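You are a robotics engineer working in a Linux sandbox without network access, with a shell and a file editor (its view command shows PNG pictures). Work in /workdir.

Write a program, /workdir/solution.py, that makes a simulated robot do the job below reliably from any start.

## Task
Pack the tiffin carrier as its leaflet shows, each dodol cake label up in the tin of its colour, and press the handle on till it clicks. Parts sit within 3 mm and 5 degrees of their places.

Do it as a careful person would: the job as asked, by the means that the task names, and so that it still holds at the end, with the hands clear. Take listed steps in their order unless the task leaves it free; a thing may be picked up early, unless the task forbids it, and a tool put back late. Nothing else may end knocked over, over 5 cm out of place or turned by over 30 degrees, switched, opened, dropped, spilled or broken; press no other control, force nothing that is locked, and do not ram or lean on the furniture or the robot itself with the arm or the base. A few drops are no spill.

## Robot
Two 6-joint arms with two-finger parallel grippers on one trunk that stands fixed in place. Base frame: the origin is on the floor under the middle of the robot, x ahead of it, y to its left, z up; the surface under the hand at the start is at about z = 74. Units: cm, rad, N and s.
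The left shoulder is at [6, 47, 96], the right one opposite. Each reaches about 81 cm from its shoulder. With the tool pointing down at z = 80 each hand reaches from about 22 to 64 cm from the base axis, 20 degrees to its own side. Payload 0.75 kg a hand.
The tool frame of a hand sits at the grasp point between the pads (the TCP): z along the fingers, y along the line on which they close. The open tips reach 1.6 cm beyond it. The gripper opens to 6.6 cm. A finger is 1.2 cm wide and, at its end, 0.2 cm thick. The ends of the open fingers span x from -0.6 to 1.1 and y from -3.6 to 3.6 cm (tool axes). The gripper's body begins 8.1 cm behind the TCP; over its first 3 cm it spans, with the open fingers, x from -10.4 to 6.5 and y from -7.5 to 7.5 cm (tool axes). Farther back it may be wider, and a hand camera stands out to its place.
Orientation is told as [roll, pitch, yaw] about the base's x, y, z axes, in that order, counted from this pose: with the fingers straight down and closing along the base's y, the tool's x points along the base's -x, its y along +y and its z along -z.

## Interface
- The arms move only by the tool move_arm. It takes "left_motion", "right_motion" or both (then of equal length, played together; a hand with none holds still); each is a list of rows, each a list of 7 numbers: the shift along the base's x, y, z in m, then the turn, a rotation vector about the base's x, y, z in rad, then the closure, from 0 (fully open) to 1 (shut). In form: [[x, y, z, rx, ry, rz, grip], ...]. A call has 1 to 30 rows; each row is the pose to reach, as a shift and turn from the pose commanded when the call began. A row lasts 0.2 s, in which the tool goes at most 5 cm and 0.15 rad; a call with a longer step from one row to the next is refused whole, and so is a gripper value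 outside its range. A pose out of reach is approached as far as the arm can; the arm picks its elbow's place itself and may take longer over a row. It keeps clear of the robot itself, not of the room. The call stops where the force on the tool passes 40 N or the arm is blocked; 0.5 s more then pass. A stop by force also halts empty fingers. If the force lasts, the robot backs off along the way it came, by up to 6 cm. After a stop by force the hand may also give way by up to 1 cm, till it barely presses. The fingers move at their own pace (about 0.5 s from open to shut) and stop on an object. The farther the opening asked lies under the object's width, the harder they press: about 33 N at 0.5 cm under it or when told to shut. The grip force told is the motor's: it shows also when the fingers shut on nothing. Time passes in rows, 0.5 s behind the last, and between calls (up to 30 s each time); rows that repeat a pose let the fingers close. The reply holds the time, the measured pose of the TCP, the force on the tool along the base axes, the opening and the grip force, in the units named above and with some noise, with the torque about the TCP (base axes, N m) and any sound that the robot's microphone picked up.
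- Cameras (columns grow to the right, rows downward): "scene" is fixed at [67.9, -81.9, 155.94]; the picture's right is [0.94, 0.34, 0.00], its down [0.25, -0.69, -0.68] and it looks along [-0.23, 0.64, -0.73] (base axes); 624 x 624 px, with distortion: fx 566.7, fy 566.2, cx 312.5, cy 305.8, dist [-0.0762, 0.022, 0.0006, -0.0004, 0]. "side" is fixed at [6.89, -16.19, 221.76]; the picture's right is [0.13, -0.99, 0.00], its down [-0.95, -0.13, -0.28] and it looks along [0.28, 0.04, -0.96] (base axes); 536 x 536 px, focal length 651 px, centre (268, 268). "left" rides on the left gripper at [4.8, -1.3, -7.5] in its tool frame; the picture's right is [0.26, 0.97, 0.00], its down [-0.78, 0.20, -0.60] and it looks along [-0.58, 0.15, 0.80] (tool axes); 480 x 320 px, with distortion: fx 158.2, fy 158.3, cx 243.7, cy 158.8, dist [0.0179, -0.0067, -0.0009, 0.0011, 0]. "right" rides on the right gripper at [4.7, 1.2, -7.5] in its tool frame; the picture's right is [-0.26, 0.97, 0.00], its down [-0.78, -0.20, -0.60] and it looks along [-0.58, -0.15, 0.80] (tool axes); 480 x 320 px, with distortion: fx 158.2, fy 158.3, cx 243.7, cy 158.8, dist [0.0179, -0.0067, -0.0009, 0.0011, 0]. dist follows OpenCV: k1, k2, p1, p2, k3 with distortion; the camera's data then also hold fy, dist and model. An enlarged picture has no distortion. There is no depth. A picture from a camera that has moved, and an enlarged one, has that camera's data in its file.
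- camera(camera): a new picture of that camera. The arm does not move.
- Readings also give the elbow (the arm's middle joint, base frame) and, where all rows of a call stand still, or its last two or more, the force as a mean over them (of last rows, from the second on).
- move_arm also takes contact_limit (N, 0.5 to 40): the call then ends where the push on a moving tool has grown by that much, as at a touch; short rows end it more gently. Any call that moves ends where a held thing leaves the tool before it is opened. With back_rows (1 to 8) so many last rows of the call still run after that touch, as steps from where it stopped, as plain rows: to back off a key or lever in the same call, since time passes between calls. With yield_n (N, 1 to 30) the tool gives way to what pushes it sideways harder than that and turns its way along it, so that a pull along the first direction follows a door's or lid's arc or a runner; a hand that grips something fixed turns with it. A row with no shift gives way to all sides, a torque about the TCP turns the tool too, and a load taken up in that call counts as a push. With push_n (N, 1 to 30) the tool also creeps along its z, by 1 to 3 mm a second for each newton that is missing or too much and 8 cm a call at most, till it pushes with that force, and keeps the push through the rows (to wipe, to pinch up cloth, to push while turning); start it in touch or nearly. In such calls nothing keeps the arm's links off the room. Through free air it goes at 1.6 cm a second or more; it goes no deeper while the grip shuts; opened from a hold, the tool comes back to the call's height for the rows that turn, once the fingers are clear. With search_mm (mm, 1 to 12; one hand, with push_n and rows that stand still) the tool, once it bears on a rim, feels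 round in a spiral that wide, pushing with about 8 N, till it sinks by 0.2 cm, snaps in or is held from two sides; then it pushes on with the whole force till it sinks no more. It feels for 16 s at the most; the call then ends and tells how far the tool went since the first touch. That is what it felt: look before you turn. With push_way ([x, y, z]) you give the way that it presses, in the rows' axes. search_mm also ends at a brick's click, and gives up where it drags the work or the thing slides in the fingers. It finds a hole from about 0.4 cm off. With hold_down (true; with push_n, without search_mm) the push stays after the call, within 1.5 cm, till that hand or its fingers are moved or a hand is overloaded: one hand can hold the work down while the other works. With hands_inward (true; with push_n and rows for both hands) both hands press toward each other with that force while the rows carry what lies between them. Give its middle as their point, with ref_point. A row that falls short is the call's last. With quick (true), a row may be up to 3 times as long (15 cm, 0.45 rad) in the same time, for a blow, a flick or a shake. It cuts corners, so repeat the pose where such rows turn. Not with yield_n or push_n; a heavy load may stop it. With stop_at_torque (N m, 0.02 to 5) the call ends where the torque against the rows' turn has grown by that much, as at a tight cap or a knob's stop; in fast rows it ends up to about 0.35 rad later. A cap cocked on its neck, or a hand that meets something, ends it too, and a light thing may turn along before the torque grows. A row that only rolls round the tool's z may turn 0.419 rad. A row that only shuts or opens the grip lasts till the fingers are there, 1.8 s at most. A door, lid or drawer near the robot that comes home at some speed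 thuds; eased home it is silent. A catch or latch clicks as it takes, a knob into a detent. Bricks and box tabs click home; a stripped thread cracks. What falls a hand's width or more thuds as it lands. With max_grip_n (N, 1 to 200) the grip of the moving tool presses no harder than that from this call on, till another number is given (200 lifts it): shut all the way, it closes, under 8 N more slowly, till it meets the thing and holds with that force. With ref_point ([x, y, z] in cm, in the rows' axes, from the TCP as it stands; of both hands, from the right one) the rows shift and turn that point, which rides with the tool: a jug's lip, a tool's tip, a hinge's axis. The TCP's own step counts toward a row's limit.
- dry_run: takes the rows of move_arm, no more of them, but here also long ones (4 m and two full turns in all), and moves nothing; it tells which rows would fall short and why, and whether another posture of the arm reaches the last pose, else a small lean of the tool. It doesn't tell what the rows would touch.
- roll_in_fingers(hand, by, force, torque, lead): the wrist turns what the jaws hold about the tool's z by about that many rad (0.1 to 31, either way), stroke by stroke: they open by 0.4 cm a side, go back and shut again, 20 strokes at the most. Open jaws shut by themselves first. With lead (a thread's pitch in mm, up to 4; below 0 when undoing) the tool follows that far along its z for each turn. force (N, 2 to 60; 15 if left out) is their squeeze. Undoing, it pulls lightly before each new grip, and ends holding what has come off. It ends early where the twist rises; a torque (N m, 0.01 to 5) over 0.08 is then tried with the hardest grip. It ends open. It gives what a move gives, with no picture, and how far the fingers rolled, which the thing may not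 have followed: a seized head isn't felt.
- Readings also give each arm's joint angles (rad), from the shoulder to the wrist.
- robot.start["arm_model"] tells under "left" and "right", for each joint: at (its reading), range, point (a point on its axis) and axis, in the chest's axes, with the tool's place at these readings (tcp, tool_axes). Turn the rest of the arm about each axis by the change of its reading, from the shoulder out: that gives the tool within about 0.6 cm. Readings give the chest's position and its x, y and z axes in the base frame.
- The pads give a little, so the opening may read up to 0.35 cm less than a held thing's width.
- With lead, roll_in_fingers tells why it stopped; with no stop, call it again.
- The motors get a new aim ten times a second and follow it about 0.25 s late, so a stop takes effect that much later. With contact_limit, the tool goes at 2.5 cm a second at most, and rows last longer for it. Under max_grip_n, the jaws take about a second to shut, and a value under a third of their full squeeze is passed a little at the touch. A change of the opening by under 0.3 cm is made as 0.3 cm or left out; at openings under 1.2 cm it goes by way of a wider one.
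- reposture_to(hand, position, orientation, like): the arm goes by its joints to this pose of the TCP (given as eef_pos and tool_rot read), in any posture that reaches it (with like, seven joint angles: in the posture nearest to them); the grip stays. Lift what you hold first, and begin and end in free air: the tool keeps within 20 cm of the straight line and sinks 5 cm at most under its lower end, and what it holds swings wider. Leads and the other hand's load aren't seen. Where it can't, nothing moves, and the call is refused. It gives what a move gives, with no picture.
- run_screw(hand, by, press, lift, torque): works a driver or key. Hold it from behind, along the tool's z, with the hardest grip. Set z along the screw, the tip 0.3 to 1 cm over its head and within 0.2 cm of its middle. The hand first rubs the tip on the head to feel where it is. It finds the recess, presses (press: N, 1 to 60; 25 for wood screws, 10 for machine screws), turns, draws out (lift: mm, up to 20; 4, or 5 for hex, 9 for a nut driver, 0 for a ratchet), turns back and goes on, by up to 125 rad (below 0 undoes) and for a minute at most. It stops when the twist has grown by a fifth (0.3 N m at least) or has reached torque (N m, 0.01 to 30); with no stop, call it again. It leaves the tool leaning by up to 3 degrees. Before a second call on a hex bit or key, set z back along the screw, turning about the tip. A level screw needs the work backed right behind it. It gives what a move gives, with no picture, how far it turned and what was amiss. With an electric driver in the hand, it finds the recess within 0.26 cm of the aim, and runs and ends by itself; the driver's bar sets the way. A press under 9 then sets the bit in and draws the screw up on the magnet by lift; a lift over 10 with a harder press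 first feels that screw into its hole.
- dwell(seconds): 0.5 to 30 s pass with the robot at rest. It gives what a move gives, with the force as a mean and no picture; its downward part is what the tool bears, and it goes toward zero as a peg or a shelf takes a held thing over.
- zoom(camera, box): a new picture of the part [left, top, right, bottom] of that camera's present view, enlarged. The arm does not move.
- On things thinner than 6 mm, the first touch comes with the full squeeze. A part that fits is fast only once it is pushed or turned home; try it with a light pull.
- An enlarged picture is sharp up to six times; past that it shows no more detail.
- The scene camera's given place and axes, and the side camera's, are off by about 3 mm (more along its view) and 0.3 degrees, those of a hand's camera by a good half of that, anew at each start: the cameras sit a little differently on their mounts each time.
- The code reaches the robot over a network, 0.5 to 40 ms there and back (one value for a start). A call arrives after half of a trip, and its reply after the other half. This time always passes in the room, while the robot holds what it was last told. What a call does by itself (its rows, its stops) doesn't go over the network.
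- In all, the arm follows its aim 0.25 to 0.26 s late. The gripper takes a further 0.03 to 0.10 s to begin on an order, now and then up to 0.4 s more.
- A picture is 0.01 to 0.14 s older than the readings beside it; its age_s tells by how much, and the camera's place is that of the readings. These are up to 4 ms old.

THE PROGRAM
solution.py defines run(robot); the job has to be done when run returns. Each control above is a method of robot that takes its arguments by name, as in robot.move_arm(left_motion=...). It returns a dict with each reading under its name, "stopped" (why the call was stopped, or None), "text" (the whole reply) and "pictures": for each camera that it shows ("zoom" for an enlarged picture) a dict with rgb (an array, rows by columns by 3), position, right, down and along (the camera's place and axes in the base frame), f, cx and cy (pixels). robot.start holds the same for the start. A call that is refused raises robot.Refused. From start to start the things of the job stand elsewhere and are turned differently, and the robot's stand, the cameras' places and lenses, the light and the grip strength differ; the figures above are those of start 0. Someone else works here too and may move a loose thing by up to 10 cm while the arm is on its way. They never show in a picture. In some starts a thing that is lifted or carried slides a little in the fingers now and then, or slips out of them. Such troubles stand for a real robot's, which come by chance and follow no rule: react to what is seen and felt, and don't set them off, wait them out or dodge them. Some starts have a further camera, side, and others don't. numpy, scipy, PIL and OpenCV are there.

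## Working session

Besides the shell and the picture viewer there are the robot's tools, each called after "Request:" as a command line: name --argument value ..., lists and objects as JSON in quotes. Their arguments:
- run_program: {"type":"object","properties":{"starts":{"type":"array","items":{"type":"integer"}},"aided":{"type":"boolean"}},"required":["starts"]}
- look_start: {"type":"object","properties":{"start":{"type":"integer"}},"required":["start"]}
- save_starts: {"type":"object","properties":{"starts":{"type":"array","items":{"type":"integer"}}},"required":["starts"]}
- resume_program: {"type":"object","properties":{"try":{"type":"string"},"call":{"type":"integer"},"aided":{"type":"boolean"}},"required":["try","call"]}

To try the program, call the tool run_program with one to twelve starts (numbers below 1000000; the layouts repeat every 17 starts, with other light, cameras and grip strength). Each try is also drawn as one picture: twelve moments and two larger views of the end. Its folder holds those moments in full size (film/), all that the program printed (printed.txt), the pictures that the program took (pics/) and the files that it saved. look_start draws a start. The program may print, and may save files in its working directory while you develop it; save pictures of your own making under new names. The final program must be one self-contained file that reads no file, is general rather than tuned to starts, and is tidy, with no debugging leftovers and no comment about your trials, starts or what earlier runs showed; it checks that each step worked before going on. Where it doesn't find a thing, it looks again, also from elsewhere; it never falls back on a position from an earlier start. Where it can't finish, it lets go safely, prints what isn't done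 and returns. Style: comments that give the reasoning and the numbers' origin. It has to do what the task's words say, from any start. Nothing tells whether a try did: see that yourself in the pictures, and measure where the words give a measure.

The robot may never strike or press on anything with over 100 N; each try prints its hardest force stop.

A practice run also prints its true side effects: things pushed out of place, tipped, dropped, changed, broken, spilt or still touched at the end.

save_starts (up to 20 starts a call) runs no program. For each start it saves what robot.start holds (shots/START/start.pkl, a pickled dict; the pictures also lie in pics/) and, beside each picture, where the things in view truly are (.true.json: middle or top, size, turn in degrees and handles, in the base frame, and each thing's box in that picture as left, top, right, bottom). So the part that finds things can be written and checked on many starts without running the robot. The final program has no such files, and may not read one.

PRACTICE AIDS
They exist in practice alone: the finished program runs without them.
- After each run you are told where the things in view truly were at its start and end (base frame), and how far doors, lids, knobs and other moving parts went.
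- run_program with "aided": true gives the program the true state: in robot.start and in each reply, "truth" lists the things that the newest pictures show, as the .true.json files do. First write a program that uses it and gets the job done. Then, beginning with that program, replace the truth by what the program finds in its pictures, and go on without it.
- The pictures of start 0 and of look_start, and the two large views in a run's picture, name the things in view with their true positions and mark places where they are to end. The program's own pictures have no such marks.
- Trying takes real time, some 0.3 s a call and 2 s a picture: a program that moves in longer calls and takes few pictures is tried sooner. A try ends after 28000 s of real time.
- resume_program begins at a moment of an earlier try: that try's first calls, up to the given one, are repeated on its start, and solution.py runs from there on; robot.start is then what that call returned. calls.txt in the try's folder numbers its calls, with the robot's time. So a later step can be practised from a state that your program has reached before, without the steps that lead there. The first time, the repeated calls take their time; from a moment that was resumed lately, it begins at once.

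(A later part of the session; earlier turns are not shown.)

```bash
cd /workdir; cat src/50_survey.py; cat runs/028_start20014/printed.txt | head -30; ls runs/028_start20014/film runs/028_start20014/pics | head -40
```

```text
# ----------------------------------------------------------------------------
# Recognising the parts
# ----------------------------------------------------------------------------

# Hue in degrees and saturation of the four colours, and of the wood that the tins' glossy walls mirror.
COLOURS = {"green": (105, 0.47), "yellow": (43, 0.78), "red": (7, 0.70), "purple": (285, 0.42)}
WOOD = (31, 0.35)
SEEN = 0.4  # parts match their edges by 0.5 to 0.85, a bare table or a wrong place by 0.35 or less


class Part(Body):
    def __init__(self, name, T):
        self.name, self.kind = name, name.split()[-1]
        self.sizes = KINDS[self.kind]
        self.level = False  # known to lie flat
        self.sighted = False  # a hand's camera has told its turn
        self.surveyed = False  # a fixed camera has shown it
        self.lost = False  # its pose is a guess, good only to keep clear of it
        super().__init__(self.sizes.shape, T)

    @property
    def round(self):
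        return self.kind in ("cake", "lid")

    @property
    def keyed(self):
        """Whether it is round but for its lugs or straps."""
        return self.kind in ("tin", "base")

    @property
    def points(self):
        return moved(self.T, self.shape.cloud)

    @property
    def centre(self):
        """Its middle, in its own axes."""
        return Z * 2.45 * (self.kind == "handle")

    @property
    def middle(self):
        return moved(self.T, self.centre)

    @property
    def footprint(self):
        """Points all over what it may rest on, in its own axes."""
        if self.kind == "handle":  # either side of its bar, of the sockets and of the grip
            return np.vstack([corners(np.linspace(-6.2, 6.2, 32), [-1.02, 1.02], [0, 0.38]),
                              corners([-6.2, -5.2, 5.2, 6.2], [-1.02, 1.02], [1.47]),
                              corners(np.linspace(-3.2, 3.2, 17), [-0.93, 0.93], [GRIP_HEIGHT])])
        return np.vstack([circle(self.sizes.foot * k / 6, -self.sizes.rest, 1 + 10 * k) for k in range(7)])

    @property
    def discs(self):
        """Seen from above, discs round these points of it cover it; their radius is its span."""
        reach = {"handle": 4.3, "tin": 1.3, "base": 0.9}.get(self.kind, 0)
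        return self.centre + np.outer([-1, -0.33, 0.33, 1] if reach else [0], reach * X)

    def overlaps(self, other):
        """Whether two parts would lie more than 2.5 cm into each other."""
        apart = moved(self.T, self.discs)[:, None] - moved(other.T, other.discs)
        return norm(apart[..., :2], axis=-1).min() < self.sizes.span + other.sizes.span - 2.5

    def doubts(self, shift, angle):
        """A doubt about this part's pose; a round part's turn about its axis is left alone."""
        return doubts(shift, shift, angle, 1e-5 if self.round else angle)

    def flat(self, p, yaw):
        """Its pose with the middle over p, when it lies as now but on a flat surface at p's height."""
        R = turn(Z * yaw)
        if self.kind == "handle":  # on its side; the grip is thinner than the bar is wide and droops a little
            R = R @ turn(X * math.copysign(92 * DEG, self.T[2, 1]))
        return pose(R, p + Z * self.sizes.rest - (R @ self.centre) * [1, 1, 0])


def lying_ways(kind):
    """The rotations in which a kind of thing may lie; the edge of a board tilts it."""
    if kind == "base":
        return [turn(Z * a * DEG) for a in range(0, 180, 5)]
    if kind == "handle":
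        return [turn(Z * a * DEG) @ turn(X * roll * DEG) for a in range(0, 360, 8) for roll in (90, 78, 102)]
    most = math.asin(BOARD[2] / KINDS[kind].foot)
    return [np.eye(3)] + [turn(heading(2 * math.pi * k / count) * tilt)
                          for count, tilt in ((6, most / 2), (12, most)) for k in range(count)]


def leads(view, middle, reach, kind, shape):
    """(score, pose) of the places within reach of middle that look like shape, a thing of that kind."""
    top = view.from_above(middle + 2 * Z, reach + (20 if kind == "base" else 7))
    poses = [pose(R, middle + Z * (KINDS[kind].rest + BOARD[2] / 2)) for R in lying_ways(kind)]
    return [(score, T) for score, T in scan(top, Body(shape, poses[0]), poses, reach, 0.25, apart=3)
            if score > 0.35 and view.shows(T[None, :3, 3])[0]]


def board_leads(view):
    """(share of it that shows, rough pose) of each board. The table's grain and rim have straight edges
    too, so a board is told by its light orange; it covers some tenth of the grid, the table most of the rest."""
    grid = corners(range(15, 80), range(-65, 65), [TABLE + BOARD[2]])
    red, green, blue = view.read(view.rgb, view.project(grid)).T
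    tone, shown = np.minimum(red - blue, green / 2), view.shows(grid)
    light = np.where(shown, tone > np.percentile(tone[shown], [50, 96]).mean(), 0.2).reshape(65, 130)
    patch, yaws = corners(range(-20, 21), range(-20, 21), [0]).reshape(41, 41, 3), np.arange(0, 180, 2) * DEG
    masks = [(BOARD + 0.5 - np.abs(patch @ turn(Z * yaw)))[..., :2].clip(0, 1).prod(-1) for yaw in yaws]
    shares = np.array([cv2.filter2D(light, -1, mask / mask.sum(), borderType=cv2.BORDER_CONSTANT).ravel()
                       for mask in masks])
    while shares.max() > 0.45:
        k, spot = np.unravel_index(shares.argmax(), shares.shape)
        yield shares[k, spot], upright(grid[spot], yaws[k])
        shares[:, norm(grid - grid[spot], axis=1) < 2 * BOARD[0]] = 0


def colour_costs(colour, blend):
    """For each of the four colours, by how many degrees it suits worse than the best.

    What is seen is a mix of the true colour with blend, so it is the way from blend that counts in
    the plane of hue and saturation; the less, the nearer to blend the colour is.
    """
    def away(hue, saturation):
        return saturation * heading(hue * DEG) - blend[1] * heading(blend[0] * DEG)

    seen = away(*colour[:2])
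    angles = {name: abs(wrap(bearing(seen) - bearing(away(*pure)))) / DEG for name, pure in COLOURS.items()}
    return {name: (angle - min(angles.values())) * min(norm(seen) / 0.3, 1) for name, angle in angles.items()}


def name_costs(view, part):
    """The names that the colours allow a part of this kind and pose, each with how ill it suits (degrees of hue)."""
    def at(points):
        return view.colour(points, part)

    front = heading(bearing(moved(inverse(part.T), view.camera[:3, 3])) + np.linspace(-0.9, 0.9, 21))
    if part.keyed:
        wall = RIM * front - 1.2 * Z
        costs = colour_costs(at(wall) if view.shows(moved(part.T, wall), part).mean() > 0.3 else WOOD, WOOD)
        names = {"base" if colour == "green" else colour + " tin": cost for colour, cost in costs.items()}
        allowed = at(-4.7 * front - 0.8 * Z)[1] < 0.38  # it is white inside
    elif part.kind == "cake":  # where glare pales its top, the side tells
        colour = max(at(circle(2.0, 0)), at(CAKE_RADIUS * front - 0.7 * Z), key=lambda seen: min(seen[1], 0.2))
        names = {colour + " cake": cost for colour, cost in colour_costs(colour, (0, 0)).items()}
        allowed = at(circle(1.1, 0))[1] < min(0.35, colour[1] - 0.1)  # its label is white
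    elif part.kind == "lid":
        knob, disc = at(circle(0.5, 1.9)), at(circle(3.8, 0.3))
        names, allowed = {"lid": 0}, knob[2] < 0.8 * disc[2] and disc[1] < 0.3
    else:
        grip = at(np.outer(np.linspace(-3, 3, 13), X) + GRIP_HEIGHT * Z)
        steel = at(corners([-5.9, -5.5, 5.5, 5.9], [math.copysign(0.9, part.T[2, 1])], [0.3, 0.7, 1.1]))
        names, allowed = {"handle": 0}, abs(wrap(grip[0] - 22, 360)) < 20 and grip[1] > max(steel[1] + 0.1, 0.2)
        #D dbg_handle(part, grip, steel)
    return {name: cost for name, cost in names.items() if allowed and cost < 45}


def best_names(evidence, names):
    """Share names out among things so that they suit best; None for a thing that another name suits nearly as well.

    The evidence on each thing is a list of name costs, one from each view of it.
    """
    def total(order):
        return sum(costs.get(name, 60) for name, views in zip(order, evidence) for costs in views)

    best, *others = sorted(itertools.permutations(names, len(evidence)), key=total)
    return [name if all(order[k] == name or total(order) > total(best) + 12 for order in others) else None
            for k, name in enumerate(best)]


def find(view, part, reach, angle=0.07, spin=0):
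    """Seek part within reach of where it is thought to be: the score and the pose in this view.

    With spin, the turn of a tin or the base may be that far off. It is then also sought
    without its lugs or straps, and the likeliest turns are tried on that place.
    """
    fits = [seek(view, part, part.doubts(0.3, angle), reach)]
    if not (spin and part.keyed):
        return fits[0]
    start, shape, part.shape = part.T, part.shape, part.shape.plain
    _, plain = seek(view, part, doubts(0.3, 0.3, angle, 1e-5), reach)
    part.T, part.shape = plain, shape
    for turned in spins(view, part, spin, 3):
        part.T = spun(plain, turned)
        fits.append(seek(view, part, part.doubts(0.15, 0.03), 0.4, 12))
    # By its mean strength, a turn that hides the lugs would look best. So the edges' strength is
    # summed as far as it exceeds that of chance, and a turn costs up to 4 edge samples.
    merits = []
    for _, part.T in fits:
        merits.append((strengths(view, part) - 0.25).sum() - 4 * min(abs(spin_between(start, part.T)) / 0.3, 1))
    part.T = start
    return fits[np.argmax(merits)]


def rest_on(view, part, height, doubt, tilt):
    """Fit part to a view, given the height of its origin: that tells the distance better than its size."""
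    eye = view.camera[:3, 3]
    part.T = shifted(part.T, (part.T[:3, 3] - eye) * (height - part.T[2, 3]) / (part.T[2, 3] - eye[2]))
    part.prior, part.doubt = part.T, part.doubts(2.0, 0.1)
    part.doubt[2:5] = doubt, tilt, tilt
    adjust([view], [part], 0.25, 5)
    return match(view, part), part.T
Setback: the right arm stopped in row 5 (right hand): the force on the tool passed its limit at 48 N (the readings are from after the stop); the commanded pose is now the measured one.
Packed the green cake.
Packed the yellow tin.
Packed the yellow cake.
Packed the red tin.
Packed the red cake.
Packed the purple tin.
Packed the purple cake.
Packed the lid.
Packed the handle.
runs/028_start20014/film:
00_0s.png
01_67s.png
02_112s.png
03_160s.png
04_232s.png
05_330s.png
06_416s.png
07_577s.png
08_797s.png
09_990s.png
10_1160s.png
11_1343s.png

runs/028_start20014/pics:
000_left.json
000_left.png
000_right.json
000_right.png
000_scene.json
000_scene.png
000_side.json
000_side.png
004_zoom.json
004_zoom.png
005_zoom.json
005_zoom.png
006_zoom.json
006_zoom.png
007_zoom.json
007_zoom.png
008_zoom.json
008_zoom.png
009_zoom.json
009_zoom.png
010_zoom.json
010_zoom.png
011_zoom.json
011_zoom.png
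012_zoom.json
```

View /workdir/runs/028_start20014/film/01_67s.png

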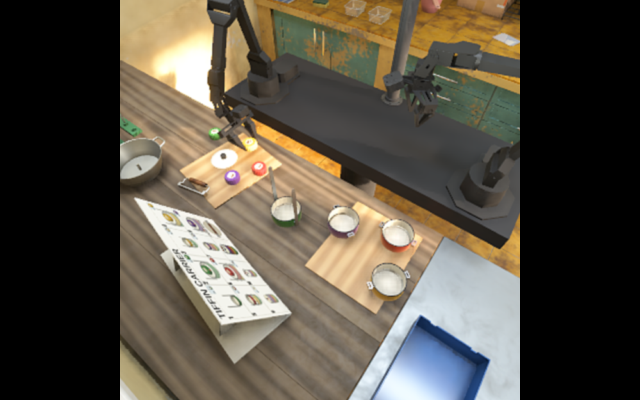

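View /workdir/runs/028_start20014/pics/000_scene.png

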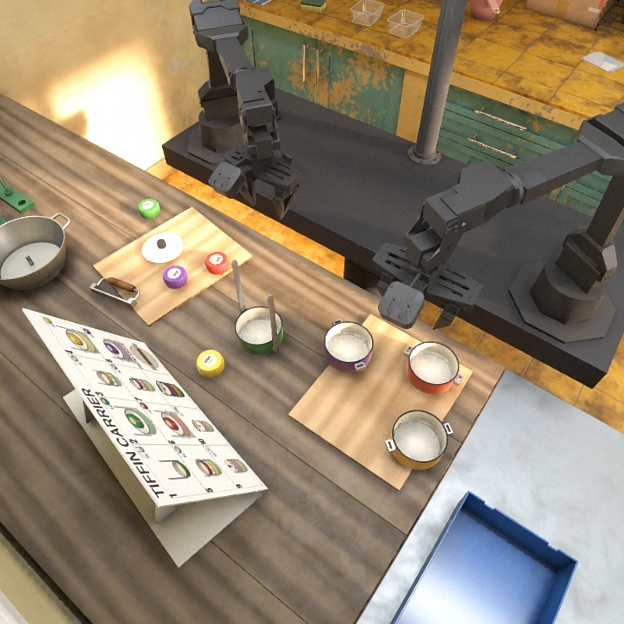

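```bash
cd /workdir; cat src/60_cell.py
```

```text
# ----------------------------------------------------------------------------
# What is known of the table, and the looks that keep it up to date
# ----------------------------------------------------------------------------

# Three overlapping squares cover all of the table that either arm can pick from.
TILES, TILE_REACH = corners([49], (-42, -2, 38), [TABLE]), 26
CAMERA_DOUBT = doubts(0.4, 0.5, 0.35 * DEG, 0.35 * DEG)  # "off by about 3 mm and 0.3 degrees"
TOOL_DOUBT = doubts(0.6, 0.6, 3 * DEG, 3 * DEG)  # "some millimetres and mostly 2 to 6 degrees"


class Cell:
    def __init__(self, robot):
        self.robot = robot
        self.left, self.right = self.arms = [Arm(robot, hand) for hand in ("left", "right")]
        self.left.other, self.right.other = self.right, self.left
        self.cameras = [camera for camera in ("scene", "side") if camera in robot.start["pictures"]]
        self.corrections = {camera: np.eye(4) for camera in self.cameras}  # of their told poses
        self.parts = {}  # the loose parts, and "base" for the carrier as far as it is packed
        self.boards, self.packed, self.area = [], (), None
        self.misses = []  # (kind, place) where a close look showed no such part
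        self.failures = []  # (name, arm, tool pose) of the grasps that led to trouble

    @property
    def carrier(self):
        return self.parts["base"]

    @property
    def missing(self):
        return [name for name in ("base", *SEATS) if name not in self.parts and name not in self.packed]

    def heights(self, points, grow=0.0):
        """The height of the surface under points, were the boards larger by grow all round."""
        height = np.full(points.shape[:-1], TABLE)
        for board in self.boards:
            height += BOARD[2] * (np.abs(moved(inverse(board), points)[..., :2]) < BOARD[:2] + grow).all(-1)
        return height

    def floor(self, points, margin):
        """The height of the surface under each set of points; NaN if a board's edge comes within margin."""
        low = self.heights(points, -margin).min(-1)
        return np.where(self.heights(points, margin).max(-1) > low, np.nan, low)

    def mark_area(self):
        """Only the boards and the strip between them are known to be table with nothing else on it."""
        known = [moved(board, board_shape().cloud) for board in self.boards]
        if len(known) < 2:
            known += [part.points for part in self.parts.values()]
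        if known:
            self.area = ConvexHull(np.vstack(known)[:, :2]).equations

    def beyond(self, points):
        """How far points stand out of the known area, away from the robot or to its sides.

        The leaflet begins 4.5 cm or more behind the boards and leans back by 27 degrees.
        """
        sides = self.area[self.area[:, 0] > -0.5]
        return (points[..., :2] @ sides[:, :2].T + sides[:, 2]).max(-1) - 3 - 0.4 * (points[..., 2] - TABLE)

    def enlarge(self, camera, C, points, margin):
        """A picture of points with margin cm round them, by a camera that is thought to be at C."""
        whole = self.robot.start["pictures"][camera]
        size = np.array(whole["rgb"].shape[1::-1])
        c = moved(inverse(C), points)
        uv = whole["f"] * c[:, :2] / c[:, 2:].clip(1) + [whole["cx"], whole["cy"]]
        extent = np.ptp(uv, axis=0) + 2 * margin * whole["f"] / max(c[:, 2].mean(), 1)
        half = size / 2 * np.clip((extent / size).max(), 0.18, 1)  # it is sharp up to six times
        middle = np.clip((uv.min(0) + uv.max(0)) / 2, half, size - half)
        return self.robot.zoom(camera=camera, box=[int(k) for k in (*(middle - half), *(middle + half))])[
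            "pictures"]["zoom"]

    def screened(self, view, points):
        """The view, told of the parts that may hide some of points."""
        aim, eye = points.mean(0), view.camera[:3, 3]
        radius = norm(points - aim, axis=1).max() + 2
        return view.behind(part for part in self.parts.values() if from_segment(part.points, aim, eye).min() < radius)

    def fixed_view(self, camera, points, margin):
        view = View(self.enlarge(camera, camera_pose(self.robot.start["pictures"][camera]), points, margin))
        view.T = view.prior = view.T @ self.corrections[camera]
        return view.behind(arm.body for arm in self.arms)

    def hand_view(self, arm, points, margin, doubt=TOOL_DOUBT):
        view = View(self.enlarge(arm.hand, arm.tool @ arm.mount, points, margin), doubt, arm.read)
        view.T = view.prior = arm.tool
        view.screens.append((finger_shape(round(arm.opening, 1)), None, 0.15))
        return view

    def settled(self, part, eye, grow):
        """The pose in which part comes to rest from lying flat at a board's height, on its line of sight from eye.

        Of all tilts and lifts that take its footprint clear of the surface, that one leaves its centre of mass lowest.
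        """
        sight, foot = (eye - part.middle) / (eye - part.middle)[2], part.middle - Z * part.sizes.rest
        T = part.flat(foot + sight * (TABLE + BOARD[2] - foot[2]), yaw_of(part.T))
        for _ in range(5):
            points, middle = moved(T, part.footprint), moved(T, part.centre)
            levers = (np.vstack([moved(T, Z * part.sizes.mass), points]) - middle) * [1, 1, 0] + Z
            *slope, lift = linprog(levers[0], -levers[1:], points[:, 2] - self.heights(points, grow),
                                   bounds=[(-0.4, 0.4), (-0.4, 0.4), (None, None)]).x
            T = pose(swing(Z, Z - [*slope, 0]), middle + lift * sight) @ shifted(T, -middle)
        return T

    def ground(self, view, part):
        """Fit a lying part to a view, and give its score.

        A board's edge may prop it. Its place by that edge is known to 4 mm, which may leave two ways
        to lie; the picture decides between them, and overrules both if it is clearly against them.
        """
        free, eye = part.T, view.camera[:3, 3]
        score, T = rest_on(view, part, free[2, 3] + (self.heights(part.points) - part.points[:, 2]).max(), 0.3, 0.1)
        fits, tried = [(score - 0.08, T)], []
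        for grow in (0, -0.4, 0.4):
            part.T = free
            part.T = self.settled(part, eye, grow)
            if all(norm(difference(T, part.T)[3:]) > 5 * DEG for T in tried):
                tried.append(part.T)
                if norm(difference(free, part.T)[3:]) > 3 * DEG:
                    part.T = seek(view, part, part.doubts(0.1, 0.02), 1.2, 8)[1]
                    part.T = self.settled(part, eye, grow)
                score, T = rest_on(view, part, part.T[2, 3], 0.05, 0.005)
                fits.append((score - 0.04 * abs(grow), T))
        score, part.T = max(fits, key=lambda fit: fit[0])
        part.level = norm(difference(part.flat(part.middle, yaw_of(part.T)), part.T)[3:]) < 2 * DEG
        return score

    def find_boards(self):
        """Find the boards, and fit the fixed cameras to them: as told, the two disagree by up to 3 cm."""
        views, boards = [self.fixed_view(camera, TILES, TILE_REACH) for camera in self.cameras], []
        found = sorted((lead for view in views for lead in board_leads(view)), key=lambda lead: -lead[0])
        for T in self.boards + [T for _, T in found]:
            if len(boards) < 2 and all(norm((T - board.T)[:3, 3]) > 2 * BOARD[0] for board in boards):
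                known = len(boards) < len(self.boards)
                boards.append(Body(board_shape(), T, SURE if known else doubts(3.0, 0.01, 1e-5, 0.1)))
        if not boards:
            return
        for view in views:
            view.doubt = CAMERA_DOUBT
        adjust(views, boards, 3.0, 12)
        #D dbg(f"boards {[[round(float(match(v,b)),2) for v in views] for b in boards]}")
        self.boards += [board.T for board in boards[len(self.boards):]
                        if max(match(view, board) for view in views) > 0.45]
        for camera, view in zip(self.cameras, views):
            self.corrections[camera] = self.corrections[camera] @ inverse(view.prior) @ view.T

    def examine(self, view, part, reach):
        """Fit a lying part to a view. Gives its score, and the names that its colours allow with their costs."""
        view = self.screened(view, part.points)
        _, part.T = find(view, part, reach, spin=0.2 * (part.kind == "base") if part.sighted else math.pi / 2)
        score = self.ground(view, part) * min(1, 2.5 * view.shows(part.points, part).mean())
        stacked = part.kind == "base" and len(self.packed) > 1  # then its shape alone tells it from all else
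        return score, {"base": 0} if stacked else name_costs(view, part)

    def candidates(self, kind, looks, taken):
        """(score, part, name costs) for the places in looks that may hold a part of this kind, the best first."""
        shape, found = carrier_shape(self.packed) if kind == "base" else KINDS[kind].shape, []
        sought = shape.plain if kind == "tin" else shape
        for view, middle, reach in looks:
            leading = [Part(kind, T) for _, T in leads(view, middle, reach, kind, sought)]
            for part in [part for part in leading if not any(map(part.overlaps, taken))][:5]:
                part.shape = shape
                score, costs = self.examine(view, part, 1.0)
                misses = sum(k == kind and norm((p - part.middle)[:2]) < 3 for k, p in self.misses)
                #D dbg_lead(part, score, costs, view)
                found.append((score - 0.1 * misses, part, costs))
        return sorted(found, key=lambda lead: -lead[0])

    def search(self, looks):
        """Find missing parts in looks, each a view with the middle and reach of what it shows.

        Large things come first, as their edges mimic the small ones; and a tin passes for
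        the base more easily than the base for a tin.
        """
        taken = list(self.parts.values())
        for kind in ("tin", "base", "lid", "cake", "handle"):
            names, things = [name for name in self.missing if name.endswith(kind)], {}
            for score, part, costs in self.candidates(kind, looks, taken) if names else ():
                if score > KINDS[kind].least and costs.keys() & names and not any(map(part.overlaps, taken)):
                    things.setdefault(next(filter(part.overlaps, things), part), []).append(costs)
            for part, name in zip(things, best_names(list(things.values())[:len(names)], names)):
                taken.append(part)
                if name:
                    part.name, self.parts[name] = name, part

    def track(self, part, views):
        """Refresh a part's pose from the first of views that has it in sight; False if it doesn't show there."""
        before, level = part.T, part.level
        view = next((view for view in views
                     if self.screened(view, part.points).shows(part.points, part).mean() > 0.6), None)
        if view is None:
            return True
        score, costs = self.examine(view, part, 1.5)
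        #D dbg_track(part, costs, score)
        if (costs and part.name not in costs) or score < part.sizes.least + 0.1 * (not costs):
            part.T, part.level = before, level
            return False
        if part.kind == "tin" and part.sighted:  # from afar, long straps tell a turn to 2 degrees; lugs may not
            part.T = spun(part.T, spin_between(part.T, before))
        part.surveyed = True
        return True

    def tiles(self, camera):
        return [(self.fixed_view(camera, middle[None], TILE_REACH + 1), middle, TILE_REACH) for middle in TILES]

    def survey(self):
        """With both arms parked: see that each part is where it was, and find those that aren't.

        The scene camera's slant shows colours and tilts best; the side camera is asked for what it can't see.
        """
        self.parts = {name: part for name, part in self.parts.items() if not part.lost}
        tiles, unseen = functools.cache(self.tiles), []
        if not self.boards:
            self.find_boards()
        for part in list(self.parts.values()):
            nearest = norm(TILES - part.middle, axis=1).argmin()
            if not self.track(part, (tiles(camera)[nearest][0] for camera in self.cameras)):
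                unseen.append(self.parts.pop(part.name))
        if self.missing:
            self.search([look for camera in self.cameras for look in tiles(camera)])
        for part in unseen:  # these cameras' word counts only against parts that they showed before
            if not part.surveyed:
                self.parts.setdefault(part.name, part)
        self.mark_area()
        #D dbg_parts(self, "survey")
```

```bash
cd /workdir; for d in runs/01[6-9]_* runs/02*; do [ -f $d/dbg.txt ] && { a=$(grep -m1 " boards \[" $d/dbg.txt | cut -c1-70); b=$(grep -m1 -o "survey: boards=." $d/dbg.txt); echo "$d $a $b"; }; done | grep -v "boards=2" ; echo; for d in runs/01[6-9]_* runs/02*; do [ -f $d/dbg.txt ] && grep -m1 " boards \[" $d/dbg.txt | cut -c12-70; done | tr '\n' ' '; cat tmp/sv.py; cat tmp/lib.py; grep -n BOARD src/30_shapes.py src/35_parts.py
```

```text
runs/016_start5003  
runs/016_start5008  
runs/016_start5012  
runs/016_start5015  
runs/016_start5019  
runs/016_start5020  
runs/016_start5021  
runs/016_start5026  
runs/016_start5029  
runs/016_start5030  
runs/016_start5032  
runs/016_start5033  
runs/027_start7010   4 boards [[0.54, 0.58], [0.07, 0.06]] survey: boards=1
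runs/028_start20014   4 boards [[0.24, 0.13], [0.52, 0.57]] survey: boards=1

[[0.49, 0.55], [0.66, 0.6]] [[0.67, 0.66], [0.39, 0.49]] [[0.6, 0.6], [0.54, 0.62]] [[0.6, 0.6], [0.6, 0.65]] [[0.68, 0.63], [0.51, 0.55]] [[0.61, 0.58], [0.49, 0.54]] [[0.66, 0.64], [0.53, 0.62]] [[0.7, 0.68], [0.46, 0.53]] [[0.67, 0.66], [0.39, 0.49]] [[0.6, 0.6], [0.6, 0.65]] [[0.68, 0.63], [0.51, 0.55]] [[0.6, 0.58], [0.55, 0.54]] [[0.67, 0.64], [0.49, 0.54]] [[0.69, 0.65], [0.53, 0.62]] [[0.53, 0.59], [0.64, 0.62]] [[0.66, 0.64], [0.53, 0.62]] [[0.6, 0.6], [0.6, 0.65]] [[0.66, 0.64], [0.53, 0.62]] [[0.58, 0.59], [0.46, 0.48]] [[0.6, 0.59], [0.53, 0.6]] [[0.66, 0.7], [0.47, 0.5]] [[0.67, 0.7], [0.5, 0.63]] [[0.61, 0.58], [0.62, 0.61]] [[0.6, 0.54], [0.38, 0.55]] [[0.64, 0.63], [0.47, 0.51]] [[0.63, 0.56], [0.49, 0.56]] [[0.63, 0.7], [0.73, 0.73]] [[0.63, 0.7], [0.73, 0.73]] [[0.63, 0.7], [0.73, 0.73]] [[0.64, 0.64], [0.62, 0.64]] [[0.57, 0.58], [0.47, 0.63]] [[0.65, 0.68], [0.56, 0.57]] [[0.54, 0.58], [0.07, 0.06]] [[0.66, 0.68], [0.54, 0.49]] [[0.68, 0.65], [0.51, 0.59]] [[0.6, 0.68], [0.59, 0.61]] [[0.59, 0.58], [0.62, 0.61]] [[0.24, 0.13], [0.52, 0.57]] [[0.63, 0.6], [0.58, 0.62]] [[0.64, 0.58], [0.65, 0.63]] [[0.65, 0.63], [0.57, 0.52]] [[0.59, 0.57], [0.63, 0.6]] [[0.63, 0.66], [0.46, 0.49]] [[0.48, 0.6], [0.62, 0.63]] [[0.63, 0.65], [0.42, 0.5]] # sv.py RUN : replays the survey (and look round) of a survey-only try; env MODE=both|scene|side
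import os
exec(open('/workdir/tmp/lib.py').read().replace(".replace('#D return','return')",".replace('#D return','return').replace('#D dbg_lead','dbg_lead').replace('#D dbg_handle','dbg_handle')"))
def fmt(d): return '(%.1f %.1f %.1f|%.1f %.1f %.1f)' % (*d[:3], *(d[3:] / DEG))
pass;import time
MODE=os.environ.get('MODE','both')
L=load('/workdir/runs/'+sys.argv[1]);t0=time.time();SC={}
TR={}
for n,kw,r in L:
    for t in r.get('truth',[]): TR.setdefault(t['name'],t)
def ok(p):
    return [n for n in ('base',*SEATS) if n.endswith(p.kind) and norm(versus(p,TR[true_name(n)])[0][:2])<2.5]
LE=[]
def dbg_lead(p,s,costs,view):
    o=ok(p);z=view.camera[2,3];cam='side' if z>190 else 'scene' if z>125 else 'hand'
    LE.append(dict(run=sys.argv[1][-4:],kind=p.kind,true=o and o[0],score=s,costs=costs,cam=cam,T=p.T,err=o and versus(p,TR[true_name(o[0])]),tt=o and TR[true_name(o[0])]['tilt'],shown=view.shows(p.points,p).mean(),h=H.pop() if p.kind=='handle' else 0))
H=[]
def dbg_handle(p,g,s): H.append((g,s))
class RB:
    start=L[0][2]
    def zoom(s,camera,box):
        k=min([e for e in L if e[0]=='zoom' and e[1]['camera']==camera],key=lambda e:norm(np.subtract(e[1]['box'],box)))
        if norm(np.subtract(k[1]['box'],box))<40 or camera in('left','right'): return k[2]
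        W=s.start['pictures'][camera];n=W['rgb'].shape[0];z=n/(box[2]-box[0])
        P=dict(k[2]['pictures']['zoom'],f=W['f']*z,cx=(W['cx']-box[0])*z,cy=(W['cy']-box[1])*z);im=np.zeros((n,n,3),np.uint8)+60
        for e in [e for e in L if e[0]=='zoom' and e[1]['camera']==camera][:3]:
            p=e[2]['pictures']['zoom'];a=P['f']/p['f']
            cv2.warpAffine(cv2.GaussianBlur(p['rgb'],(0,0),.4/a),np.float32([[a,0,P['cx']-a*p['cx']],[0,a,P['cy']-a*p['cy']]]),(n,n),im,borderMode=cv2.BORDER_TRANSPARENT)
        P['rgb']=im;return dict(pictures=dict(zoom=P))
def report(c,w):
    bad=[]
    for m,p in c.parts.items():
        e,t,y=versus(p,TR[true_name(m)])
        if norm(e)>1.3 or abs(t)>3 or abs(y)>10: bad.append('%s %s t%.0f y%.0f'%(m,e.round(1),t,y))
    print(w,len(c.boards),'missing',c.missing,bad,SC,'%ds'%(time.time()-t0));SC.clear()
def parked(c):
    i=[k for k,e in enumerate(L) if e[0]=='zoom'][0]
    for a in c.arms: a.note(L[i-1][2])
if __name__=='__main__':
    c=Mover(RB());parked(c)
    if MODE!='both': c.cameras=[MODE]
    c.survey();report(c,'survey')
    if c.missing and os.environ.get('LOOK'):
        def travel(arm,goal):
            i=[k for k,e in enumerate(L) if e[0]=='zoom' and e[1]['camera']==arm.hand][0]
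            for a in c.arms: a.note(L[i-1][2])
        c.travel=travel;c.park=lambda *a:parked(c)
        c.look_round();report(c,'  look')
    pickle.dump(LE,open('/workdir/tmp/LE_%s_%s.pkl'%(MODE,sys.argv[1][-4:]),'wb'))
import os,re,sys;sys.path.insert(0,'/workdir/tmp')
from ld import *
for f in sorted(glob.glob('/workdir/src/*.py')): exec(compile(open(f).read().replace('#D return','return'),f,'exec'))
def draw(view,bodies,s=2,crop=True):
    im=cv2.resize((255*(view.rgb/255)**.7).astype(np.uint8),None,fx=s,fy=s,interpolation=cv2.INTER_CUBIC);U=[]
    for b,col in zip(bodies,[(0,255,0),(255,0,255),(0,200,255),(255,120,0)]*3):
        _,uv,n,_=view.outline(b);U.append(uv)
        for p in uv: cv2.circle(im,tuple(np.round(((p+.5)*s-.5)*8).astype(int)),int(os.environ.get("DOT",7)),col,-1,cv2.LINE_AA,3)
    U=np.vstack(U)
    if crop and len(U)>5:
        a=((U.min(0)-15)*s).astype(int).clip(0);b=((U.max(0)+15)*s).astype(int);im=im[a[1]:b[1],a[0]:b[0]]
    return im
def kind_of(n): return 'base' if n.startswith('green tiffin') else n.split()[-1]
def truth_of(L): return [kw['T'] for n,kw,r in L if n=='tag' and kw['name']=='truth'][0]
def true_name(n): return dict(base='green tiffin tin',lid='tiffin lid',handle='tiffin handle').get(n) or n.replace(' tin',' tiffin tin').replace(' cake',' dodol cake')
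OFF=dict(base=-5.45,tin=2.25,cake=1.3,lid=-.8,handle=-2.45)
def versus(part,t):
    c=part.T[:3,3]-OFF[part.kind]*part.T[:3,2]
    return c-t['centre'],tilt_of(part.T)/DEG-t['tilt'],0 if part.round else wrap(yaw_of(part.T)/DEG-t['yaw'],180)
def dbg_lead(*a): pass
src/35_parts.py:7:BOARD = np.array([15.0, 12.5, 0.8])  # half its length, half its width, its thickness
src/35_parts.py:132:    shape.loop(corners([-BOARD[0], BOARD[0]], [-BOARD[1], BOARD[1]], [0])[[0, 1, 3, 2]], 0.5)
```

```bash
cd /workdir; cat src/70_plan.py
```

```text
# ----------------------------------------------------------------------------
# Planning: grasps, places, and what to move next
# ----------------------------------------------------------------------------
# Costs are reckoned in relays: 1 is as bad as picking a part up once more.

PAD = 0.7  # the middle of the pads lies this far beyond the TCP
HOVER = 9.0  # from here a hand's camera sees all of a part, with room for it to lie 3 cm off
UPRIGHT_REACH = 56.0  # from the shoulder, for an upright tool at table height and hovering over it
GRIP_WIDTH = (1.1, 2.1)  # the handle's grip is 1.3 to 1.8 thick, and the pads give by up to 0.35
PLATFORM_FRONT, PLATFORM_TOP = 16.5, 86.0  # as the fixed cameras show it
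# approach, held: the tool's pose in the part's axes before and after the fingers shut.
# width: what the opening may then read. hover: how far back the first look is taken.
Grasp = namedtuple("Grasp", "approach held width cost hover", defaults=[HOVER])
Move = namedtuple("Move", "name arm grasp goal final cost")


def tool_axes(roll, lean=0):
    """Fingers down, rolled about the upright and leant about the closing line (degrees)."""
    return turn(Z * roll * DEG) @ DOWN @ turn(Y * lean * DEG)


def grasp_at(pad, R, width, cost, tip=np.zeros(3)):
    """The pads round the point pad. On a thin wall the tool may come in turned by the
    rotation vector tip, since the pads swing the part into line as they shut."""
    return Grasp(*(pose(Q, pad - PAD * Q[:, 2]) for Q in (turn(tip) @ R, R)), width, cost)


def wall_grasps(leans, final):
    """On a tin's wall, away from its lugs; tipped outward only, which lifts the tin's far side."""
    for where in (90, 270) if final else np.add.outer((90, 270), (-58, -45, -23, 0, 23, 45, 58)).flat:
        for side, lean, tip in itertools.product((-90, 90), leans, (0,) if final else (0, 10, 20)):
            out = heading(where * DEG)
            yield grasp_at(WALL * out - 1.3 * math.cos(lean * DEG) * Z, tool_axes(where + side, lean),
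                           (0.08, 0.9), abs(lean) / 130 + tip / 70, np.cross(Z, out) * tip * DEG)


def handle_grasps(leans, final):
    """On a handle that lies on either side: across its grip or, if only to move it, on its bar."""
    for roll, up, lean in itertools.product((0, 180), (-1, 1), leans):
        for slant in (0, 10, 20) if final else (0, -12, 12, 24):  # above 0 from the grip's side
            R = turn(X * up * (slant - 90) * DEG) @ tool_axes(roll, lean)
            # The grip's axis lies 0.95 over the table; the shut fingers end 0.1 over it, or higher.
            corner = 1.15 * abs(R[1, 1]) + 0.6 * abs(R[1, 0])
            beyond = min((0.85 - corner) / abs(R[1, 2]), 0.75)
            if beyond > 0.35:
                yield grasp_at(GRIP_HEIGHT * Z + (beyond - 0.9) * R[:, 2], R, GRIP_WIDTH,
                               abs(lean) / (260 if final else 130) + abs(slant) / 80)
        for tip in () if final else (0, 15, 30):
            yield grasp_at(np.array([0, 0.35 * up, 0.2]), turn(X * -up * math.pi / 2) @ tool_axes(roll, lean),
                           (0.08, 0.8), 0.1 + abs(lean) / 130 + tip / 90, X * -up * tip * DEG)


def round_grasps(kind, leans, final):
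    """On the lid's knob, or across a cake: high up to pack it, since the fingers widen and the tin is narrow."""
    for roll, lean in itertools.product(range(0, 360, 15), leans):
        height, width = ((1.85 - abs(lean) / 130, (1.7, 2.4)) if kind == "lid"
                         else (-0.45 if final else -0.9, (5.0, 5.9)))
        yield grasp_at(Z * height, tool_axes(roll, lean), width, abs(lean) / 130)


@functools.cache
def grasps(kind, final):
    """The ways to hold a kind of part; final ones suit putting it in the carrier.

    A leaning tool reaches up to 15 cm farther, but only an upright one passes between the straps. The
    handle is packed with a level tool, and there the lean spares the wrist a bend of over 90 degrees.
    """
    leans = (0, -14, 14, -27, 27, -38, 38, -48, 48)[:9 if not final else 7 if kind == "handle" else 1]
    found = (wall_grasps(leans, final) if kind in ("tin", "base") else
             handle_grasps(leans, final) if kind == "handle" else round_grasps(kind, leans, final))
    points, opening = KINDS[kind].shape.cloud, KINDS[kind].opening
    if kind == "base":
        return list(filter(None, (past_straps(grasp, points[points[:, 2] > 0.5], opening) for grasp in found)))
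    return [grasp for grasp in found if all(hand_gap(gripper_shape(opening, side), T, points, False) > 0.7
                                            for side in (-1, 1) for T in grasp[:2])]


def past_straps(grasp, straps, opening):
    """A grasp on the base if the gripper clears its straps all the way in and out, priced by that room.

    Till the first look the tool may be 2.5 cm off, so that look is taken from where it has 3 cm.
    """
    def gaps(T, opening, distances):
        return [min(hand_gap(gripper_shape(opening, side), backed(T, d), straps) for side in (-1, 1))
                for d in distances]

    if min(gaps(grasp.held, opening, range(0, 20, 2))) < 0.7:
        return None
    distances = np.arange(3.0, 22, 1.5)
    wide = gaps(grasp.approach, FULL_OPENING, distances)
    least = min(wide + gaps(grasp.approach, opening, range(3)))
    hover = max(d + 1.5 for d, gap in zip(distances, wide) if gap < 3 or d < HOVER)
    return grasp._replace(cost=grasp.cost + 0.3 * max(2.5 - least, 0), hover=hover) if least > 1.2 else None


def hand_gap(shape, T, points, fingers=True):
    """The least distance, up to 9 cm, from a gripper at T to points."""
    local = moved(inverse(T), points)
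    local = local[norm(local + 9 * Z, axis=1) < 20]
    return min(solid.distance(local).min(initial=9) for solid in shape.solids[0 if fingers else 2:])


def arm_gap(arm, shape, T, points):
    elbow, wrist, _ = arm.links(arm.solve(T))
    return min(hand_gap(shape, T, points), from_segment(points, elbow, wrist).min(initial=9) - FOREARM_RADIUS)


def platform_gap(points):
    """The points' least distance from the platform that the robot stands on."""
    return np.maximum(points[:, 0] - PLATFORM_FRONT, points[:, 2] - PLATFORM_TOP).min()


def by_cost(costs, most):
    """The indices of the lowest finite costs, in order."""
    finite = np.flatnonzero(np.isfinite(costs))
    return zip(*np.unravel_index(finite[np.argsort(costs.flat[finite], kind="stable")[:most]], costs.shape))


def entry_height(part):
    """How far over its seat a part is 2 cm clear of the straps' tips."""
    return STRAP_TOP + 2 - part.shape.cloud[:, 2].min() - SEATS[part.name]


def way_in(part, tool):
    """Poses that the right tool passes on its way to the pose tool, where part is seated, and away from it."""
    return [backed(tool, 7 if part.kind == "handle" else 2)] + [
        shifted(tool, Z * height) for height in np.linspace(0, entry_height(part), 4)]


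class Planner:
    """Chooses moves, on its own copy of the table.

    Where the base is set out, neither arm reaches over it with an upright tool.
    So it is first brought to a site within the right arm's reach; that arm
    packs, while the left one brings the tins over and watches from the side.
    """

    def __init__(self, cell, site=None):
        self.cell, self.left, self.right = cell, cell.left, cell.right
        self.parts = {name: copy.copy(part) for name, part in cell.parts.items()}
        self.carrier, self.begun, self.seats = self.parts["base"], bool(cell.packed), {}
        self.steps = [name for name in SEATS if name in self.parts]
        self.site = self.carrier.T[:3, 3] if site is None else site
        grid = corners(np.arange(20, 76, 1.5), np.arange(-66, 66, 1.5), [0])
        self.grid = grid[(grid[:, :2] @ cell.area[:, :2].T + cell.area[:, 2]).max(1) < -3]

    def others(self, *ignored):
        names = [part.name for part in ignored]
        return [part for part in self.parts.values() if part.name not in names]

    def overhang(self, arm, part, Ts):
        """For an array of tool poses, how much farther out than part the gripper stands."""
        points = moved(Ts, gripper_shape(part.sizes.opening, arm.side).hull.vertices)
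        return (self.cell.beyond(points).max(-1) - max(self.cell.beyond(part.points).max(), 0)).clip(0)

    def shunned(self, arm, part, Ts):
        """Tool poses within some 25 degrees of one that led to trouble cost more: a retry should differ."""
        return sum(0.4 * np.exp(-((Ts - T)[:, :3, :3] ** 2).sum((1, 2)) / 0.4)
                   for name, hand, T in self.cell.failures if name == part.name and hand is arm)

    def fits(self, arm, part, grasp, T, obstacles):
        """Whether the arm can come in to T along its fingers, clear of the table and of obstacles."""
        if not (arm.reaches(T) and arm.reaches(backed(T, grasp.hover), bend=0.1)):
            return False
        shape = gripper_shape(part.sizes.opening, arm.side)
        if any(moved(T, solid.vertices)[:, 2].min() < TABLE + BOARD[2] + 1 for solid in shape.solids[2:]):
            return False
        if min(platform_gap(moved(backed(T, d), shape.hull.vertices)) for d in (0, grasp.hover)) < 2.5:
            return False
        for solid in finger_shape(grasp.width[0]).solids:  # a fingertip may just brush the surface
            tip = min(moved(T, solid.vertices), key=lambda p: p[2])
            if tip[2] < np.nan_to_num(self.cell.floor(tip[None], 0.3), nan=TABLE + BOARD[2]) - 0.15:
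                return False
        points = np.vstack([np.zeros((0, 3))] + [other.points for other in obstacles])
        return all(arm_gap(arm, shape, backed(T, d), points) > 1.2 for d in (0, HOVER / 2, HOVER))

    def seat(self, part, grasp):
        """The cost and the pose of part in the carrier, turned to leave the gripper the most room."""
        key = part.name, part.round or id(grasp)
        if key not in self.seats:
            carrier, options = self.carrier, [(np.inf, np.eye(4))]
            home = upright(carrier.T[:3, 3] + Z * SEATS[part.name], yaw_of(carrier.T))
            straps = carrier.points[carrier.shape.cloud[:, 2] > max(SEATS[part.name] + 2, 0.5)]
            points = np.vstack([straps] + [other.points for other in self.others(part, carrier)])
            shape = gripper_shape(part.sizes.opening, self.right.side)
            towards = unit((self.left.shoulder - home[:3, 3]) * [1, 1, 0])
            for yaw in range(0, 360, 6 if part.round else 180):
                tool = home @ pose(turn(Z * yaw * DEG)) @ grasp.held
                way = way_in(part, tool)
                if all(self.right.reaches(T) for T in way):
                    gap = min(arm_gap(self.right, shape, T, points) for T in way)
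                    in_view = max(0, (backed(tool, 10) - home)[:3, 3] @ towards)
                    if gap > 0.4:
                        options.append((self.right.effort(tool) + max(0, 1.8 - gap) + 0.1 * in_view, tool))
            self.seats[key] = min(options, key=lambda option: option[0])
        cost, tool = self.seats[key]
        return cost, tool @ inverse(grasp.held)

    def direct(self, part, T, ignored=()):
        """The move that takes part from T straight into the carrier, if there is one."""
        table = grasps(part.kind, True)
        Ts = T @ np.array([grasp.approach for grasp in table])
        costs = self.right.effort(Ts) + self.shunned(self.right, part, Ts)
        costs += [grasp.cost + self.seat(part, grasp)[0] for grasp in table]
        costs[self.overhang(self.right, Part(part.name, T), Ts) > 0.5] = np.inf
        for k, in by_cost(costs, len(table)):
            if self.fits(self.right, part, table[k], Ts[k], self.others(part, *ignored)):
                return Move(part.name, self.right, table[k], self.seat(part, table[k])[1], True, 0)
        return None

    def hampers(self, site, p, kind):
        """Whether a carrier at site is in the right arm's way to a part at p.

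        The gripper's body spans up to 8 cm, and the forearm is lower than the straps for 22 cm.
        """
        p, site = p * [1, 1, 0], site * [1, 1, 0]
        elbow = p + 22 * unit((self.right.shoulder - p) * [1, 1, 0])
        return from_segment(site, p, elbow) < (16 if kind == "tin" else 13)

    def places(self, part, costs, yaws, kept):
        """Poses for part at the grid's points, their costs, and where each other part is in the way.

        costs and yaws are told for each point; the parts in kept may not be moved aside.
        """
        finite = np.isfinite(costs)
        yaws = np.broadcast_to(yaws, (len(costs), np.shape(yaws)[-1]))[finite]
        spots, costs = (np.repeat(k[finite], yaws.shape[1], 0) for k in (self.grid, costs))
        Ts = upright(spots, yaws.ravel()) @ part.flat(np.zeros(3), 0)
        floors = self.cell.floor(moved(Ts, part.footprint), 0.9)
        costs = costs + 0.5 * np.isnan(floors)  # set on a board's edge, a part tips a little
        Ts[:, 2, 3] += np.nan_to_num(floors, nan=TABLE + BOARD[2])
        discs, blocked = moved(Ts, part.discs)[:, :, None, :2], {}
        for other in self.others(part):
            gap = (norm(discs - moved(other.T, other.discs)[:, :2], axis=-1).min((1, 2))
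                   - part.sizes.span - other.sizes.span)
            blocked[other] = gap < 2.0
            price = np.inf if other in kept or other is self.carrier else 1.3
            costs = costs + 0.3 * np.exp(-gap.clip(0) / 3) + np.where(blocked[other], price, 0)
        return Ts, costs, blocked

    def spots(self, part, costs, kept):
        if part is not self.carrier:
            costs = np.where(self.hampers(self.site, self.grid, part.kind), np.inf, costs)
        return self.places(part, costs, np.arange(0, 360, 15) * DEG, kept)

    def nearer(self, part, kept):
        """Places from which the right arm can take part with an upright tool."""
        right = self.right.distance(self.grid)
        reach = UPRIGHT_REACH + (WALL if part.kind in ("tin", "base") else 1)
        costs = np.where((right < reach) & (right > 28), 0.03 * (right - 52).clip(0), np.inf)
        return self.spots(part, costs, kept)

    def aside(self, part, kept, reserved):
        """Places away from the points reserved; best where the right arm alone reaches them."""
        right, left = self.right.distance(self.grid), self.left.distance(self.grid)
        costs = (1.0 * (right > UPRIGHT_REACH - 1) + 0.7 * ((left < 70) & (right < UPRIGHT_REACH + 12))
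                 + 0.004 * norm((self.grid - part.middle)[:, :2], axis=1))
        room = part.sizes.span + np.ptp(part.discs[:, 0]) / 2 + 10  # 10: any other part's half length and a gap
        nearest = np.minimum(left, right)
        apart = norm((self.grid[:, None] - reserved)[..., :2], axis=-1).min(1)
        costs[(nearest > UPRIGHT_REACH + 4) | (nearest < 28) | (apart < room)] = np.inf
        return self.spots(part, costs, kept)

    def holds(self, arm, part):
        """(arm, grasp, cost) with which the arm can pick part up: the cheapest six of each lean."""
        table, found = grasps(part.kind, False), {}
        Ts = part.T @ np.array([grasp.approach for grasp in table])
        costs = arm.effort(Ts) + 0.15 * self.overhang(arm, part, Ts) + self.shunned(arm, part, Ts)
        costs += [grasp.cost for grasp in table]
        for k, in by_cost(costs, len(table)):
            alike = found.setdefault(round(math.asin(abs(Ts[k, 2, 0])) / (12 * DEG)), [])
            if len(alike) < 6 and self.fits(arm, part, table[k], Ts[k], self.others(part)):
                alike.append((arm, table[k], costs[k]))
        return sum(found.values(), [])

    def relay(self, part, places, useful=None):
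        """The cheapest move of part to one of places, and the parts that are in its way there."""
        holds = [hold for arm in self.cell.arms for hold in self.holds(arm, part)]
        (Ts, costs, blocked), useless = places, set()
        open_places, = np.nonzero(np.isfinite(costs))
        table = np.full((len(holds), len(Ts)), np.inf)
        for row, (arm, grasp, cost) in zip(table, holds):
            row[open_places] = cost + costs[open_places] + arm.effort(Ts[open_places] @ grasp.held)
        for h, k in by_cost(table, 3000):
            (arm, grasp, cost), blockers = holds[h], [other for other in blocked if blocked[other][k]]
            if k not in useless and self.fits(arm, part, grasp, Ts[k] @ grasp.held, self.others(part, *blockers)):
                if useful is None or useful(part, Ts[k], blockers):
                    return Move(part.name, arm, grasp, Ts[k], False, 1 + cost), blockers
                useless.add(k)
        return None, []

    def way(self, part, reserved=(), useful=None):
        """The move that brings part nearer or, with points reserved, out of their way.

        If something lies on its best place, the move that clears that comes first.
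        """
        kept = self.others() if len(reserved) > 1 else []
        while True:
            places = self.aside(part, kept, reserved) if reserved else self.nearer(part, kept)
            move, blockers = self.relay(part, places, useful)
            if not blockers:
                return move
            clearing = [self.way(other, [*reserved, move.goal[:3, 3]]) for other in blockers]
            if all(clearing):
                return clearing[0]
            kept += [other for other, way in zip(blockers, clearing) if not way]

    def best_yaw(self, p):
        """The straps stand side by side as seen from the left arm."""
        return bearing(self.left.shoulder - p) + math.pi / 2

    def site_costs(self, p, slack):
        """For the carrier at points p. The right arm must reach over its straps, the left
        one must come near enough to watch, and there must be room for a tin where both reach."""
        shared = self.grid[(self.right.distance(self.grid) < UPRIGHT_REACH + 3) & (self.left.distance(self.grid) < 68)]
        room = (~self.hampers(p[:, None], shared, "tin")).sum(1)
        right, left = self.right.distance(p), self.left.distance(p)
        return np.where((right > 37 - slack) & (right < 50.5 + slack) & (left < 95 + slack) & (room > 6 - 3 * slack),
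                        0.01 * np.abs(right - 45) + 0.04 * (left - 82).clip(0) + np.exp(-room / 20), np.inf)

    @property
    def sited(self):
        """Whether the carrier stands fit for packing; once packing has begun it is left where it is."""
        T, p = self.carrier.T, self.carrier.T[:3, 3]
        return self.begun or bool(
            tilt_of(T) < 2.5 * DEG and np.isfinite(self.site_costs(p[None], 2.0)[0])
            and abs(wrap(yaw_of(T) - self.best_yaw(p), math.pi)) < 30 * DEG
            and not any(self.hampers(p, other.middle, other.kind) for other in self.others(self.carrier)
                        if norm((p - self.site)[:2]) > 3))

    def next_move(self):
        if self.sited:
            self.site, part = self.carrier.T[:3, 3], self.parts[self.steps[0]]
            return self.direct(part, part.T) or self.way(part, useful=self.direct)
        here = np.where(norm((self.grid - self.site)[:, :2], axis=1) < 1, 0, np.inf)
        places = self.places(self.carrier, here, self.best_yaw(self.site) + DEG * np.r_[-18:19:9, 162:199:9], [])
        blockers = [other for other, where in places[2].items()
                    if where.all() or self.hampers(self.site, other.middle, other.kind)]
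        if blockers:
            return next(filter(None, (self.way(other, [self.site]) for other in blockers)), None)
        move, blockers = self.relay(self.carrier, places)
        return move if move and not blockers else self.way(self.carrier)

    def make_room(self):
        """When there is no move for the part that is due: its neighbours go aside, or else it comes nearer."""
        part = self.parts[self.steps[0]] if self.sited else self.carrier
        near = sorted(self.others(part, self.carrier), key=lambda other: norm(other.middle - part.middle))
        moves = (self.way(other, [part.middle]) for other in near if norm(other.middle - part.middle) < 16)
        return next(filter(None, moves), None) or self.way(part)

    def rehearse(self, most):
        """The cost of all that is left to do; infinite if it gets stuck or comes to more than most."""
        cost = 0
        while self.steps:
            move = self.next_move()
            if move is None or cost + move.cost > most:
                return np.inf
            cost += move.cost
            self.parts[move.name].T, self.seats = move.goal, {}
            if move.final:
                self.begun = True
                del self.parts[self.steps.pop(0)]
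        return cost

    def choose_site(self):
        """The level site, of those that look best and lie 4 cm apart, whose rehearsal costs least."""
        costs = self.site_costs(self.grid, 0)
        costs[np.isnan(self.cell.floor(self.grid[:, None] + circle(RIM, 0), 0.9))] = np.inf
        looks = costs + sum(1.0 * self.hampers(self.grid, part.middle, part.kind) for part in self.others(self.carrier))
        best, site = 2 * len(self.parts), None  # more than two relays for each part is going in circles
        for _ in range(20):
            k = looks.argmin()
            if looks[k] + 3 < best:  # the base and two tins at least have to be brought
                cost = costs[k] + Planner(self.cell, self.grid[k]).rehearse(best - costs[k])
                best, site = (cost, self.grid[k]) if cost < best else (best, site)
            looks[norm(self.grid - self.grid[k], axis=1) < 4] = np.inf
        return site
```

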